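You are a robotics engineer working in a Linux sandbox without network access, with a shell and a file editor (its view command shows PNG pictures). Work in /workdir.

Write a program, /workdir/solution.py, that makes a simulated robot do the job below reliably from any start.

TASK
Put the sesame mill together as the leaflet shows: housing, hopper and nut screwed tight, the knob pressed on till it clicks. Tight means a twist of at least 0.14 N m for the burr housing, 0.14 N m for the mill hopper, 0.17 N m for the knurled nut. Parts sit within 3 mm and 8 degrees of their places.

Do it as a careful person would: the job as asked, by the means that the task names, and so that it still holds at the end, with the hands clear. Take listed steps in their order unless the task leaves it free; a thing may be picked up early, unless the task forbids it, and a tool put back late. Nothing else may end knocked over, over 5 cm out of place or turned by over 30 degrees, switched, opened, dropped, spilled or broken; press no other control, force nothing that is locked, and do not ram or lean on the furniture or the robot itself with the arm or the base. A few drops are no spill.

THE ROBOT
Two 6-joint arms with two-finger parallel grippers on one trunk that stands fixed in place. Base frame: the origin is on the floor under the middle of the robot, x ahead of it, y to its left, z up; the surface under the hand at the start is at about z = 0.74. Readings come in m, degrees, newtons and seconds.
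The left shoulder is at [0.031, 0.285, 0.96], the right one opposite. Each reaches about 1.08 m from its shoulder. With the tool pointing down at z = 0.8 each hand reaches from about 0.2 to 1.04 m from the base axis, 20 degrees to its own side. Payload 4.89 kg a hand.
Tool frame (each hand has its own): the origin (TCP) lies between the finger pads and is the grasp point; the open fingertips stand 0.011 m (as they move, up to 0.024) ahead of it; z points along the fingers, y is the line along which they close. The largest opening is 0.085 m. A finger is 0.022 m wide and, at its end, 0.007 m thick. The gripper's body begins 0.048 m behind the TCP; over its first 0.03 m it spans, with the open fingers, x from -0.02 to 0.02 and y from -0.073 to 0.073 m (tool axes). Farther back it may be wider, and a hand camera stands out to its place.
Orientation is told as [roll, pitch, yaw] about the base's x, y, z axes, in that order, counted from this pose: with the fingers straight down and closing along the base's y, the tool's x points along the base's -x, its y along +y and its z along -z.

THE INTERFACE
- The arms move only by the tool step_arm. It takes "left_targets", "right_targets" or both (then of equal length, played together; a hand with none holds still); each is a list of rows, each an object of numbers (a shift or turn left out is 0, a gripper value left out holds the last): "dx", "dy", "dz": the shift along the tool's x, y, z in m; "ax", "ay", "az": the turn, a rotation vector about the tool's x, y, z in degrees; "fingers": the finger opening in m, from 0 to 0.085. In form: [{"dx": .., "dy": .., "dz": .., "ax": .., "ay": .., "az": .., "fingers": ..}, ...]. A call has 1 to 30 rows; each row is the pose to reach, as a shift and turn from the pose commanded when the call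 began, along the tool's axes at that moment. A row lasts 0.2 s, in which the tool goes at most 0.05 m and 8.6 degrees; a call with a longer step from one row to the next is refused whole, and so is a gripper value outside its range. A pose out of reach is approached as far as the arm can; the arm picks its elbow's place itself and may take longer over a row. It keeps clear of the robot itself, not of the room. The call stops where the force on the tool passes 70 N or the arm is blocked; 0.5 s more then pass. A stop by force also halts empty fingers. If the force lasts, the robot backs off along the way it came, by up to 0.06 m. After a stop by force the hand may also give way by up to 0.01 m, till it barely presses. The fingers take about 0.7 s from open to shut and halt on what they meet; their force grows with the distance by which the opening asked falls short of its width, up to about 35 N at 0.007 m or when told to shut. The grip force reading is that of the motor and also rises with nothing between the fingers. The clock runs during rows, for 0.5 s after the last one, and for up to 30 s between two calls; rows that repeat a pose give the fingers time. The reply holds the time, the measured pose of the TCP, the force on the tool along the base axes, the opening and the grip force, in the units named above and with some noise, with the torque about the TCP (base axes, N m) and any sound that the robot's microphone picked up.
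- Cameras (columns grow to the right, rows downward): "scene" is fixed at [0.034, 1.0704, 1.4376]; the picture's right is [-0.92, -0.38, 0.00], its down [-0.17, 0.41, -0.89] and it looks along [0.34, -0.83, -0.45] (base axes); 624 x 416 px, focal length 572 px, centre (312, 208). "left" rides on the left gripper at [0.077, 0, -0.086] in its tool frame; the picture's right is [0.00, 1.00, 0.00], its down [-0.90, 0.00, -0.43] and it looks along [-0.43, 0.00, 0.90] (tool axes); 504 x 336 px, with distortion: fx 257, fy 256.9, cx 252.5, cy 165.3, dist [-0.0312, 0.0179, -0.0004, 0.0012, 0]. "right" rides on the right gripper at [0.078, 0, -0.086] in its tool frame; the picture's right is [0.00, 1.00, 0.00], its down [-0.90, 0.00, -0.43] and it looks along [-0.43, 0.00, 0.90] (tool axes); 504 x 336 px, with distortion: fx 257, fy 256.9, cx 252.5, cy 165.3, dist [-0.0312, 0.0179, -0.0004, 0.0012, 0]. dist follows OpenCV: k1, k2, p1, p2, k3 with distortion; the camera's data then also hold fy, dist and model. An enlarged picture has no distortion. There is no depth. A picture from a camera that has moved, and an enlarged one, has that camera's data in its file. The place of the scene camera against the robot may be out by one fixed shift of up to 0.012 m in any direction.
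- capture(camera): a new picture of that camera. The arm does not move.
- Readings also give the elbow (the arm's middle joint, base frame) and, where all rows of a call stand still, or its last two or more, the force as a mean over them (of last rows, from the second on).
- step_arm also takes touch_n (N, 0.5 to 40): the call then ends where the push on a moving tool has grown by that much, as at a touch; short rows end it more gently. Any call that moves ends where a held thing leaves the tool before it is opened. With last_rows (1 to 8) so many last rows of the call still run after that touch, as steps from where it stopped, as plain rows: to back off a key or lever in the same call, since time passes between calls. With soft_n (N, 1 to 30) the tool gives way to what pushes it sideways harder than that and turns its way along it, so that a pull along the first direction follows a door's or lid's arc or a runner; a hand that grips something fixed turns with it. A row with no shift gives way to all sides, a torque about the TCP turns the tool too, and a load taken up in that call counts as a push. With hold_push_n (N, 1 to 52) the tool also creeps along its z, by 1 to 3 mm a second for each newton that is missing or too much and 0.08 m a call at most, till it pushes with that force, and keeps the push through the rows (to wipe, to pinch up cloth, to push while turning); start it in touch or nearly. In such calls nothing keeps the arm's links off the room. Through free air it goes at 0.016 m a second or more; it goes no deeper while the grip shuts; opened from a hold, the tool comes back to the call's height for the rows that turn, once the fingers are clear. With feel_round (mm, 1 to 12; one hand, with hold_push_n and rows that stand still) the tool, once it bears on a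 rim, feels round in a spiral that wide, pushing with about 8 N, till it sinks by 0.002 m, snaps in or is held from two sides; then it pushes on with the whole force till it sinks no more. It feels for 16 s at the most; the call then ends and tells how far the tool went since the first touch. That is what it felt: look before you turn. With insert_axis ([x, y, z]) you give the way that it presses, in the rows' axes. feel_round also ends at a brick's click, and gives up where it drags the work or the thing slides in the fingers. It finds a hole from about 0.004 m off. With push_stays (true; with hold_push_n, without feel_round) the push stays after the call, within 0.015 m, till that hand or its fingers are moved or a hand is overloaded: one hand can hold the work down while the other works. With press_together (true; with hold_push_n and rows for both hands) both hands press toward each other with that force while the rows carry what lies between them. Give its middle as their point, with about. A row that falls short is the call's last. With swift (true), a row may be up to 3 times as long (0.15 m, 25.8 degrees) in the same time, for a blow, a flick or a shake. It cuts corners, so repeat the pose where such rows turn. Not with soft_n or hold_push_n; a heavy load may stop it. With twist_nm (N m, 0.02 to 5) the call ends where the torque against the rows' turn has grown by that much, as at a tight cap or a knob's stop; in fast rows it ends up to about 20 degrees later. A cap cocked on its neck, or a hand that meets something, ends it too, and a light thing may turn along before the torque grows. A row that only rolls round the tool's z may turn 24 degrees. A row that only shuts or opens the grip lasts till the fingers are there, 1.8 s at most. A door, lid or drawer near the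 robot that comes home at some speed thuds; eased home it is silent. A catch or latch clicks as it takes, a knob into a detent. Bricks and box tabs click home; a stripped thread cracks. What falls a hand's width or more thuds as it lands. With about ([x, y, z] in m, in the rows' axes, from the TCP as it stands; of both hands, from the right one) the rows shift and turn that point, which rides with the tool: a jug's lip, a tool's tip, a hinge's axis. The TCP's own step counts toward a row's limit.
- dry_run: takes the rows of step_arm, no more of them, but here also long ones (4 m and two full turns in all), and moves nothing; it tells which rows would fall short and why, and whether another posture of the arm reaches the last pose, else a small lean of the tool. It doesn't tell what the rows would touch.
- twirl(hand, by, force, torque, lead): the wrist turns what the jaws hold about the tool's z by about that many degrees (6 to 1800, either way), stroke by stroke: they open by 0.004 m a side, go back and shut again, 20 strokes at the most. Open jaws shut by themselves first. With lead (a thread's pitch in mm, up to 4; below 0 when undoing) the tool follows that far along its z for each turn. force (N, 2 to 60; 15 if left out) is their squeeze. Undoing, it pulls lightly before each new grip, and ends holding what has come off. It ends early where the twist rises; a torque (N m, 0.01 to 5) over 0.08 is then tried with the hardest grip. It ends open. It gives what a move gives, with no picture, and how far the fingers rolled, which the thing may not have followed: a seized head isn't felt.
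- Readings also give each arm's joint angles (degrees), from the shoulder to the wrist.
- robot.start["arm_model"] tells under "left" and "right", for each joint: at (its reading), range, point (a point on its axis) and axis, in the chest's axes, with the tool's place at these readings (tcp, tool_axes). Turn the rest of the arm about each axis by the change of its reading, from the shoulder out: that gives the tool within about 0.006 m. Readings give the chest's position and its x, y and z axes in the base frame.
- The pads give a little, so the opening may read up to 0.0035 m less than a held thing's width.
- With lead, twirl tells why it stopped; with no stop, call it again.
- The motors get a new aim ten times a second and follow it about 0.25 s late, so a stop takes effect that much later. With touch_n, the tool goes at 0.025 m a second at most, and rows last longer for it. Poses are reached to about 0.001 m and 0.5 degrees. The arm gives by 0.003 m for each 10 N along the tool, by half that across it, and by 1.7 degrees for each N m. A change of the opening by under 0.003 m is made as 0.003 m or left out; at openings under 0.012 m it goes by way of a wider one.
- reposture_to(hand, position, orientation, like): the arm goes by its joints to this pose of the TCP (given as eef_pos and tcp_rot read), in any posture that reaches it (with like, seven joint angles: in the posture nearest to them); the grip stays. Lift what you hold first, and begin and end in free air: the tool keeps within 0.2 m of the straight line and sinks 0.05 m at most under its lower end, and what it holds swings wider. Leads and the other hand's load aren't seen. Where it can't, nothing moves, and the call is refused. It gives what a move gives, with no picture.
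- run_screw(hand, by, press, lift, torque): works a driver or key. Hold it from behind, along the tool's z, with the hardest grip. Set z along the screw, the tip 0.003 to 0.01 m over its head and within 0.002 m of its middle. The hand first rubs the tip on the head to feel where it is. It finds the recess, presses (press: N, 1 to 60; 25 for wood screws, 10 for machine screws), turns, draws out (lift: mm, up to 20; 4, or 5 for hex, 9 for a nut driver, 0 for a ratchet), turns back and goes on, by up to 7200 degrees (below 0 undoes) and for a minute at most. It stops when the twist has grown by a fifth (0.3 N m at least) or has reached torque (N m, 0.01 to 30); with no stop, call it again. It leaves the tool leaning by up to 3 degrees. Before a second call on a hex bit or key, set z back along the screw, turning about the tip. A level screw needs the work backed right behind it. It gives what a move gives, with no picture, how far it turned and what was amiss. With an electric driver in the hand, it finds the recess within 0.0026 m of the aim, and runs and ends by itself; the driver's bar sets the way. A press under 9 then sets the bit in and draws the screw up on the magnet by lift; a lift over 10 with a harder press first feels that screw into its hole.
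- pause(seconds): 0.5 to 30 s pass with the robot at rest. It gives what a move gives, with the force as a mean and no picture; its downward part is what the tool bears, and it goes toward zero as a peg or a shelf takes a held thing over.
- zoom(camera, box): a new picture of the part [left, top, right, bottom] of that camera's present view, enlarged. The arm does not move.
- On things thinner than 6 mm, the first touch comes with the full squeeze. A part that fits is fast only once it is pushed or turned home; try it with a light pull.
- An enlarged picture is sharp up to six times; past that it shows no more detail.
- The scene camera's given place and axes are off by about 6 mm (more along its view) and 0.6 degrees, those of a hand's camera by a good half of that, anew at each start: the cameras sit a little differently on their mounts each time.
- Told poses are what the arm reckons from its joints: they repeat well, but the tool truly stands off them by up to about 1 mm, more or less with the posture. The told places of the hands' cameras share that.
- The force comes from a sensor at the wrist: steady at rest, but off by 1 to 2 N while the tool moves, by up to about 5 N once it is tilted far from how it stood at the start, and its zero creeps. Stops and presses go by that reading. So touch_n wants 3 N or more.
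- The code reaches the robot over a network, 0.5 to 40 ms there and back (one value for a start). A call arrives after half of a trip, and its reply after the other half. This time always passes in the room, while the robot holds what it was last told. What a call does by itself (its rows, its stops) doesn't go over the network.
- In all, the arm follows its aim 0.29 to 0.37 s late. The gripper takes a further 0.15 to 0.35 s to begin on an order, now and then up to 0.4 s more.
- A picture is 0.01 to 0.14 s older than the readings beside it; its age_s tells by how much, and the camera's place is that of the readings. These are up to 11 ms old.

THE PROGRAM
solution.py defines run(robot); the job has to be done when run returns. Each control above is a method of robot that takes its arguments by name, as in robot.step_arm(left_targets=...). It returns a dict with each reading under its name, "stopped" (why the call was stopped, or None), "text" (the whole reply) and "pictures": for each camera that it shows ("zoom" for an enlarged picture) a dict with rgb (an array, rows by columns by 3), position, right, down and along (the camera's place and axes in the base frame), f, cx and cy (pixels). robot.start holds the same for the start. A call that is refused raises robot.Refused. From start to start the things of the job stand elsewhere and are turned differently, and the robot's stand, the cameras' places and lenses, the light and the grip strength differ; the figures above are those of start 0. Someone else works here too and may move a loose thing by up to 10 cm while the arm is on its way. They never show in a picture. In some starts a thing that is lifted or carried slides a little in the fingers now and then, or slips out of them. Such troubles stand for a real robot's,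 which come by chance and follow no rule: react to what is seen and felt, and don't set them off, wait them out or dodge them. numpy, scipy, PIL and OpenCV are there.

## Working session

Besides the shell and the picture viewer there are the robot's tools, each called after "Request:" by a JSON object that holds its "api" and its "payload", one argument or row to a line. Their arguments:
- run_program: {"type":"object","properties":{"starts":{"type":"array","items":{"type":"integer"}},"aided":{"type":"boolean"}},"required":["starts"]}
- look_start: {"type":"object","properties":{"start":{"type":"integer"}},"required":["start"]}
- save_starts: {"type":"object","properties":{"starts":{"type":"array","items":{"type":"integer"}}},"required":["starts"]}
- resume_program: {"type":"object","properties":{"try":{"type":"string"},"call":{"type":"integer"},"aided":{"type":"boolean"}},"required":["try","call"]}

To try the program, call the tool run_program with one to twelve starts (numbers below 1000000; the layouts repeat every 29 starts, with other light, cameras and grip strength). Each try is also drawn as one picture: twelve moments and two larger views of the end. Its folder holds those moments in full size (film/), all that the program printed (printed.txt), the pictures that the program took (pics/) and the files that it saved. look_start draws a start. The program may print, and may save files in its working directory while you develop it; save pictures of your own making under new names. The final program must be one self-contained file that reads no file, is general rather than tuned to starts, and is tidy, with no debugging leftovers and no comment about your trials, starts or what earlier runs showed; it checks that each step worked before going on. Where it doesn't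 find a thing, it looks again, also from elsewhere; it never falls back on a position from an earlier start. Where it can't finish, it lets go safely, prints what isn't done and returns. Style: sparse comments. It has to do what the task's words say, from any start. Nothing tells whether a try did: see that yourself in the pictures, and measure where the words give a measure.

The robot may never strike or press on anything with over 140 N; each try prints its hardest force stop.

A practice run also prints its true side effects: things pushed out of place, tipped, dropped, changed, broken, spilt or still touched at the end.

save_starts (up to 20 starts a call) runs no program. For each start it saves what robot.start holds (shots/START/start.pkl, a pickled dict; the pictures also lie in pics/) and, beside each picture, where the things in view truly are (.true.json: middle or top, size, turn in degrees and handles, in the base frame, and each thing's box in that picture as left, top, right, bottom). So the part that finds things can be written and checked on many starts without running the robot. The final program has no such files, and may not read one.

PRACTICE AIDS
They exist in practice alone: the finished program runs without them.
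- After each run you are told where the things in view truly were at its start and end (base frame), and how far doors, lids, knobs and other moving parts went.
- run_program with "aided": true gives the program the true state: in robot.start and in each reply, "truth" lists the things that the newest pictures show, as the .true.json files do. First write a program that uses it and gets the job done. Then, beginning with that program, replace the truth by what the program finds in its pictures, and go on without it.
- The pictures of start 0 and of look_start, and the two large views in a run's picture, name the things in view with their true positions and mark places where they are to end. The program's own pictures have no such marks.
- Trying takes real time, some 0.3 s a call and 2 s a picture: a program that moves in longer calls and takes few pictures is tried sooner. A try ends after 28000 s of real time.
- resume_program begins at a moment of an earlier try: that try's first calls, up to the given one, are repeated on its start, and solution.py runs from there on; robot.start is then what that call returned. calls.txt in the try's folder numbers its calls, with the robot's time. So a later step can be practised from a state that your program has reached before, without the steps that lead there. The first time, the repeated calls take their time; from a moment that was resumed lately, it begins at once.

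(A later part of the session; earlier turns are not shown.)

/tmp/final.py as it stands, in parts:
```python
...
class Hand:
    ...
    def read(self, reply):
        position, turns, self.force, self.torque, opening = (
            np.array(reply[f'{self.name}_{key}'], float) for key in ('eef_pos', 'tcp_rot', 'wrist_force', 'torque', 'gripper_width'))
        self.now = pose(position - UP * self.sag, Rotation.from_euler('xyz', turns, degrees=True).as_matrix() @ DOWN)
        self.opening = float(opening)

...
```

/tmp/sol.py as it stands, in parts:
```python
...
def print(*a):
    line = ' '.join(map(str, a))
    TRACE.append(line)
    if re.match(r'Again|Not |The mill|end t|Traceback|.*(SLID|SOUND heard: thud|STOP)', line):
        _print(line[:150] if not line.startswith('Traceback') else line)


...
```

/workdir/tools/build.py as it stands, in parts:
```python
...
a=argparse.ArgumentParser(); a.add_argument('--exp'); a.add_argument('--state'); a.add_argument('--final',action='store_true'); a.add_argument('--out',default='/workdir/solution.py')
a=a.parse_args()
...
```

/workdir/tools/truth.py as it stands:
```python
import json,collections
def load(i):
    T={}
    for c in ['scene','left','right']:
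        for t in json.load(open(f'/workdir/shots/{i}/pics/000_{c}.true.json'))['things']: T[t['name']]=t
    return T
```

```bash
cd /workdir && python tools/build.py --final --out /tmp/final.py && awk 'length>128 {print FILENAME":"FNR": "length": "$0}' src/{kin,shapes,vision,hand,survey,scene,search,job}.py | grep -v "# DEV"; python - <<'EOF'
import ast,re,collections
s=open('/tmp/final.py').read(); t=ast.parse(s)
words=collections.Counter(re.findall(r'[A-Za-z_]\w*',s))
for n in ast.walk(t):
    if isinstance(n,(ast.FunctionDef,ast.ClassDef)) and words[n.name]<2: print('unused',n.name)
    if isinstance(n,ast.FunctionDef):
        st={x.id for x in ast.walk(n) if isinstance(x,ast.Name) and isinstance(x.ctx,ast.Store)}|{a.arg for a in n.args.args}
        ld={x.id for x in ast.walk(n) if isinstance(x,ast.Name) and isinstance(x.ctx,ast.Load)}
        u=st-ld-{'_','self'}
        if u: print(n.name,u)
for n in t.body:
    if isinstance(n,ast.Assign):
        for x in n.targets:
            if isinstance(x,ast.Name) and words[x.id]<2: print('unused const',x.id)
EOF
```

```text
src/kin.py:118: 136:         return min((q - self.limits[:, 0]).min(), (self.limits[:, 1] - q).min(), q[2] - 12, 160 - q[2], q[4] - 14, 166 - q[4], backward)
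src/kin.py:123: 156:         lifted = (pose(T[:3, 3] + UP * lift, spin(across, lean) @ T[:3, :3]) for lift in np.arange(height - T[2, 3], 1e-4, -0.01) for lean in (0, 4, 8, 14))
src/shapes.py:43: 136:     """A turned part in mm: its half section (r, z) counter-clockwise, the circles that show, and its key edges from above and below."""
src/shapes.py:57: 130:         self.skin = np.array([spin(UP, 137.5 * k) @ [r, 0, z] for k, (r, z, _, _) in enumerate(flanks) if r > 0.25 * self.radius])
src/shapes.py:59: 130:             np.c_[loop(*here) * scale, np.tile(np.r_[np.subtract(here, before), np.subtract(after, here)], (len(loop(*here)), 1))]
src/shapes.py:98: 137:         [(29.2, 0), (29, 8), (28.8, 22), (25.3, 29.2), (24.4, 30), (21, 30), (16.5, 14.2), (16.5, 8), (7, 12.2), (4.2, 12.2), (25.7, 0)],
src/shapes.py:101: 145:         + [outline(np.array([(7.5, s * 1.8, 12), (16, s * 1.8, 12)]) @ spin(UP, -a), False, 0.5) for s in (-1, 1) for a in (90, 210, 330)], 360),
src/shapes.py:107: 142:         [(0, 88), (3.5, 88), (3.5, 93.5), (2.9, 96.5), (2.9, 106), (2, 107.5), (0, 107.5)], [(2, 107.5), (2.9, 106)], [hexagon(7, 93.5)], 60),
src/shapes.py:111: 143:         [hexagon(7.7, 26.3), loop(9, 25.3, wave=-0.5, lobes=6), loop(9.3, 12.9, wave=-0.5, lobes=6), loop(12.4, 1.5, wave=0.45, lobes=12)], 60,
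src/shapes.py:115: 137:         [(14.4, 0), (19.4, 0), (20.4, 1), (20.4, 24), (17, 24), (13.2, 3)], [(20.4, 1), (20.2, 23.9), (16.95, 24), (13.2, 3), (14.4, 0)],
src/vision.py:101: 130:     """Pull a part's pose onto the edges in the pictures; slack is the expected error along and about frame, in mm and degrees."""
src/hand.py:34: 133:             np.array(reply[f'{self.name}_{key}'], float) for key in ('eef_pos', 'tcp_rot', 'wrist_force', 'torque', 'gripper_width'))
src/hand.py:66: 136:             self.snapped |= any(line.startswith('heard') and ('snap' in line or 'click' in line) for line in reply['text'].splitlines())
src/survey.py:67: 131:         return self.stamp(step, patches, np.arange(-24, 25, 1.5), (abs(ahead[..., 0] - 0.19) < 0.13) & (abs(ahead[..., 1]) < 0.25))
src/scene.py:49: 133:     return apply(T, np.vstack([shape.rims[::4, :3], shape.keys[::4, :3], shape.skin, np.outer(np.linspace(0, 2, 12), shape.middle)]))
src/search.py:5: 132:     'cup': (0,), 'housing': (0, 11, 22), 'shaft': (0,), 'cone': (0,), 'ring': (0, 12, 24), 'sleeve': (0, 90), 'hopper': (0, 11, 22),
src/search.py:15: 132: CALIBRATION_VIEWS = ((0, 28, 0.25, 10), (0, 0, 0.2, 22), (-90, 0, 0.205, 0), (-90, 0, 0.2, 22), (90, 0, 0.205, 0), (90, 0, 0.2, 22),
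src/search.py:16: 136:                      (0, 15, 0.2, 22), (45, 20, 0.22, 15), (-45, 20, 0.22, 15), (0, 10, 0.22, 0), (-60, 20, 0.24, 0), (60, 20, 0.24, 0))
src/search.py:45: 147:         """Learns how the camera sits on its mount from views of the cup's mouth. The first hand gives the table's height, the second adopts it."""
src/search.py:146: 135:         return [(SHAPES[other], T) for other, T in self.parts.items() if other != name and np.linalg.norm(T[:2, 3] - point[:2]) < 0.09]
src/search.py:153: 146:             tried = sorted((slide(shape, T, [shot], radius, step, keyed, others) for T in self.guesses(name, middle, tilts)), key=lambda t: -t[0])
src/search.py:195: 143:             poses = (fit(shape, T, shots, [3, 3, 5, 6, 6, 6], keyed, others) for T in self.candidates(name, shots[0], point, 0.018, 0.0015, 3))
src/search.py:196: 147:             found.append(best_of([(0, None)] + [(match(shape, T, shots, keyed, others) * np.sqrt(likeness(name, T, wide)) * self.trust(name, T), T)
src/search.py:259: 137:         T = max(poses, key=lambda T: match(shape, T, shots, keyed, others) - 0.03 * (tilt_of(T) > 140) + 0.02 * T[:3, 2] @ before[:3, 2])
src/search.py:263: 137:             starts = [pose((*foot[:2], z), spin(UP, yaw_of(T))) for z in [foot[2], *self.levels(foot, 0.03)] if abs(z - foot[2]) < 0.005]
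src/search.py:267: 136:             T = fit(shape, find_key(shape, T, shots, others), shots, [1, 1, 1, 0.01, 0.01, 3], True, others, (0.7, 0.4, 0.3), T[:3, :3])
src/job.py:7: 156:     'cup': (59, 24, ROUND), 'housing': (58, 11, ROUND), 'shaft': (7, 72, range(0, 360, 60)), 'cone': (18, 15, range(0, 360, 60)), 'ring': (40.8, 18, ROUND),
src/job.py:11: 138: SEATS = {'cup': 0, 'housing': 38.2, 'shaft': 39.2, 'cone': 53, 'ring': 52.4, 'sleeve': 77.8, 'hopper': 60.6, 'lid': 103.7, 'crank': 123.4,
src/job.py:21: 145: STANDS = {'shaft': ((0, 0, 0.005), (0.018, 0.006)), 'cone': ((0, 0, 0.007), (0.004, 0.007)), 'crank': ((0.034, 0, -0.005), (0.04, 0.019, 0.005))}
src/job.py:63: 145:         """The best of the grasps, each of which counts less than the one before by fade: its merit, its pose and the opening to come in with."""
src/job.py:65: 148:         return best_of((self.merit(hand, G, span + spare, name) * (0.9 + spare * 6) - angle(G[:3, 0], DOWN[:, 0]) / 180 - fade * k, G, span + spare)
src/job.py:100: 130:         """Whether the part shows in the fingers; measures how it sits there, as it may have slid down or swung round the grip."""
src/job.py:109: 135:         poses = [fit(shape, T, [shot], [0.4, 0.5, 1, 0.5, 4 if lopsided else 0.5, 3], True, frame=axes, pivot=grip) for T in tried[:6]]
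src/job.py:161: 139:         """Grasps across a part that come in along the frame's x, at that angle to its axis, and reach past the axis; the deepest first."""
src/job.py:165: 149:         return [frame @ backed(pose((past * MM - 0.011 * abs(cosine), 0, along if slant < 110 else height - along), axes), tip(span_of(name, frame)))
src/job.py:175: 129:                 plans.append((merit - angle(G[:3, 0], P[:3, 0]) / 200 - 1.5 * k / len(rests), G, opening, rest @ inv(frame) @ T))
src/job.py:180: 142:         poses = [T for spot in spots for T in self.guesses(name, spot, [t for t in TILTS[name] + FALLEN.get(name, ()) if 60 < t < 105], True)]
src/job.py:181: 133:         return [T for T in poses if self.merit(hand, self.side_grasps(name, T, *SLANTS[0])[-1], span_of(name, T) + 0.018, name) > 12]
src/job.py:184: 132:         """Sets a part that lies, or stands awkwardly, on its foot in a free place; failing that, lays it where this can be done."""
src/job.py:192: 141:             plan = best_of(self.plan(hand, name, F, [self.side_grasps(name, F, *slant) for slant in ((130, 0), (140, 0), (130, 180))], lying)
src/job.py:197: 134:             plan = best_of(self.plan(hand, name, F, [self.side_grasps(name, F, *slant) for slant in SLANTS], upright) for F in frames)
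src/job.py:199: 130:                 kinds = [self.side_grasps(name, frames[0], tilt_of(T) + lean, flip) for lean in (0, 10, -20) for flip in (0, 180)]
src/job.py:210: 129:         """Swings the crank over by its hub till the arm hangs down, then draws it back so that the table lifts the arm level."""
src/job.py:221: 131:         way = [shifted(end, level[:3, :3] @ [ahead, 0, up] * MM) for ahead, up in ((62, 66), (58, 52), (36, 42), (16, 27), (0, 0))]
src/job.py:295: 138:             found = fit(shape, find_key(shape, found, [shot], others), [shot], [1, 1, 0.05, 0.05, 0.05, 3], True, others, (0.7, 0.4, 0.3))
src/job.py:425: 148:         poses = [fit(shape, shifted(seat, UP * up * MM), [shot], [0.2, 0.2, 3, 0.3, 0.3, 3], True, others, (1, 0.6, 0.3)) for up in (0, 2, 4, 6, 8)]
src/job.py:452: 134:             hand.follow([turned(shifted(hand.aim, UP * 0.0005), self.axis, wrap(self.crank_heading() - yaw_of(hand.load)))], pace=0.5)
src/job.py:473: 158:             stopped, gain = hand.roll(hand.yaw + 110, pace=0.7 if total < 400 else 0.38, hold_push_n=push, twist_nm=np.clip(0.18 - hand.torque[2], 0.08, 0.3))
src/job.py:501: 130:             first = next(a for a in range(75, 0, -5) if hand.links.slack(pose(hand.now[:3, 3], facing(middle + a))) > 6 or a == 5)
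src/job.py:533: 149:         above = pose(np.r_[self.parts['knob'][:2, 3], hand.aim[2, 3]], facing(yaw_of(self.parts['crank']) - 90 * np.sign(self.parts['crank'][1, 0])))
src/job.py:591: 161:         step = {'housing': self.screw_on, 'hopper': self.screw_on, 'nut': lambda _: self.screw_nut(), 'knob': lambda _: self.press_knob()}.get(name, self.set_in)
find_mill {'value'}
measure_crank {'quality'}
sight {'attempt'}
bring {'attempt'}
prepare {'attempt'}
```

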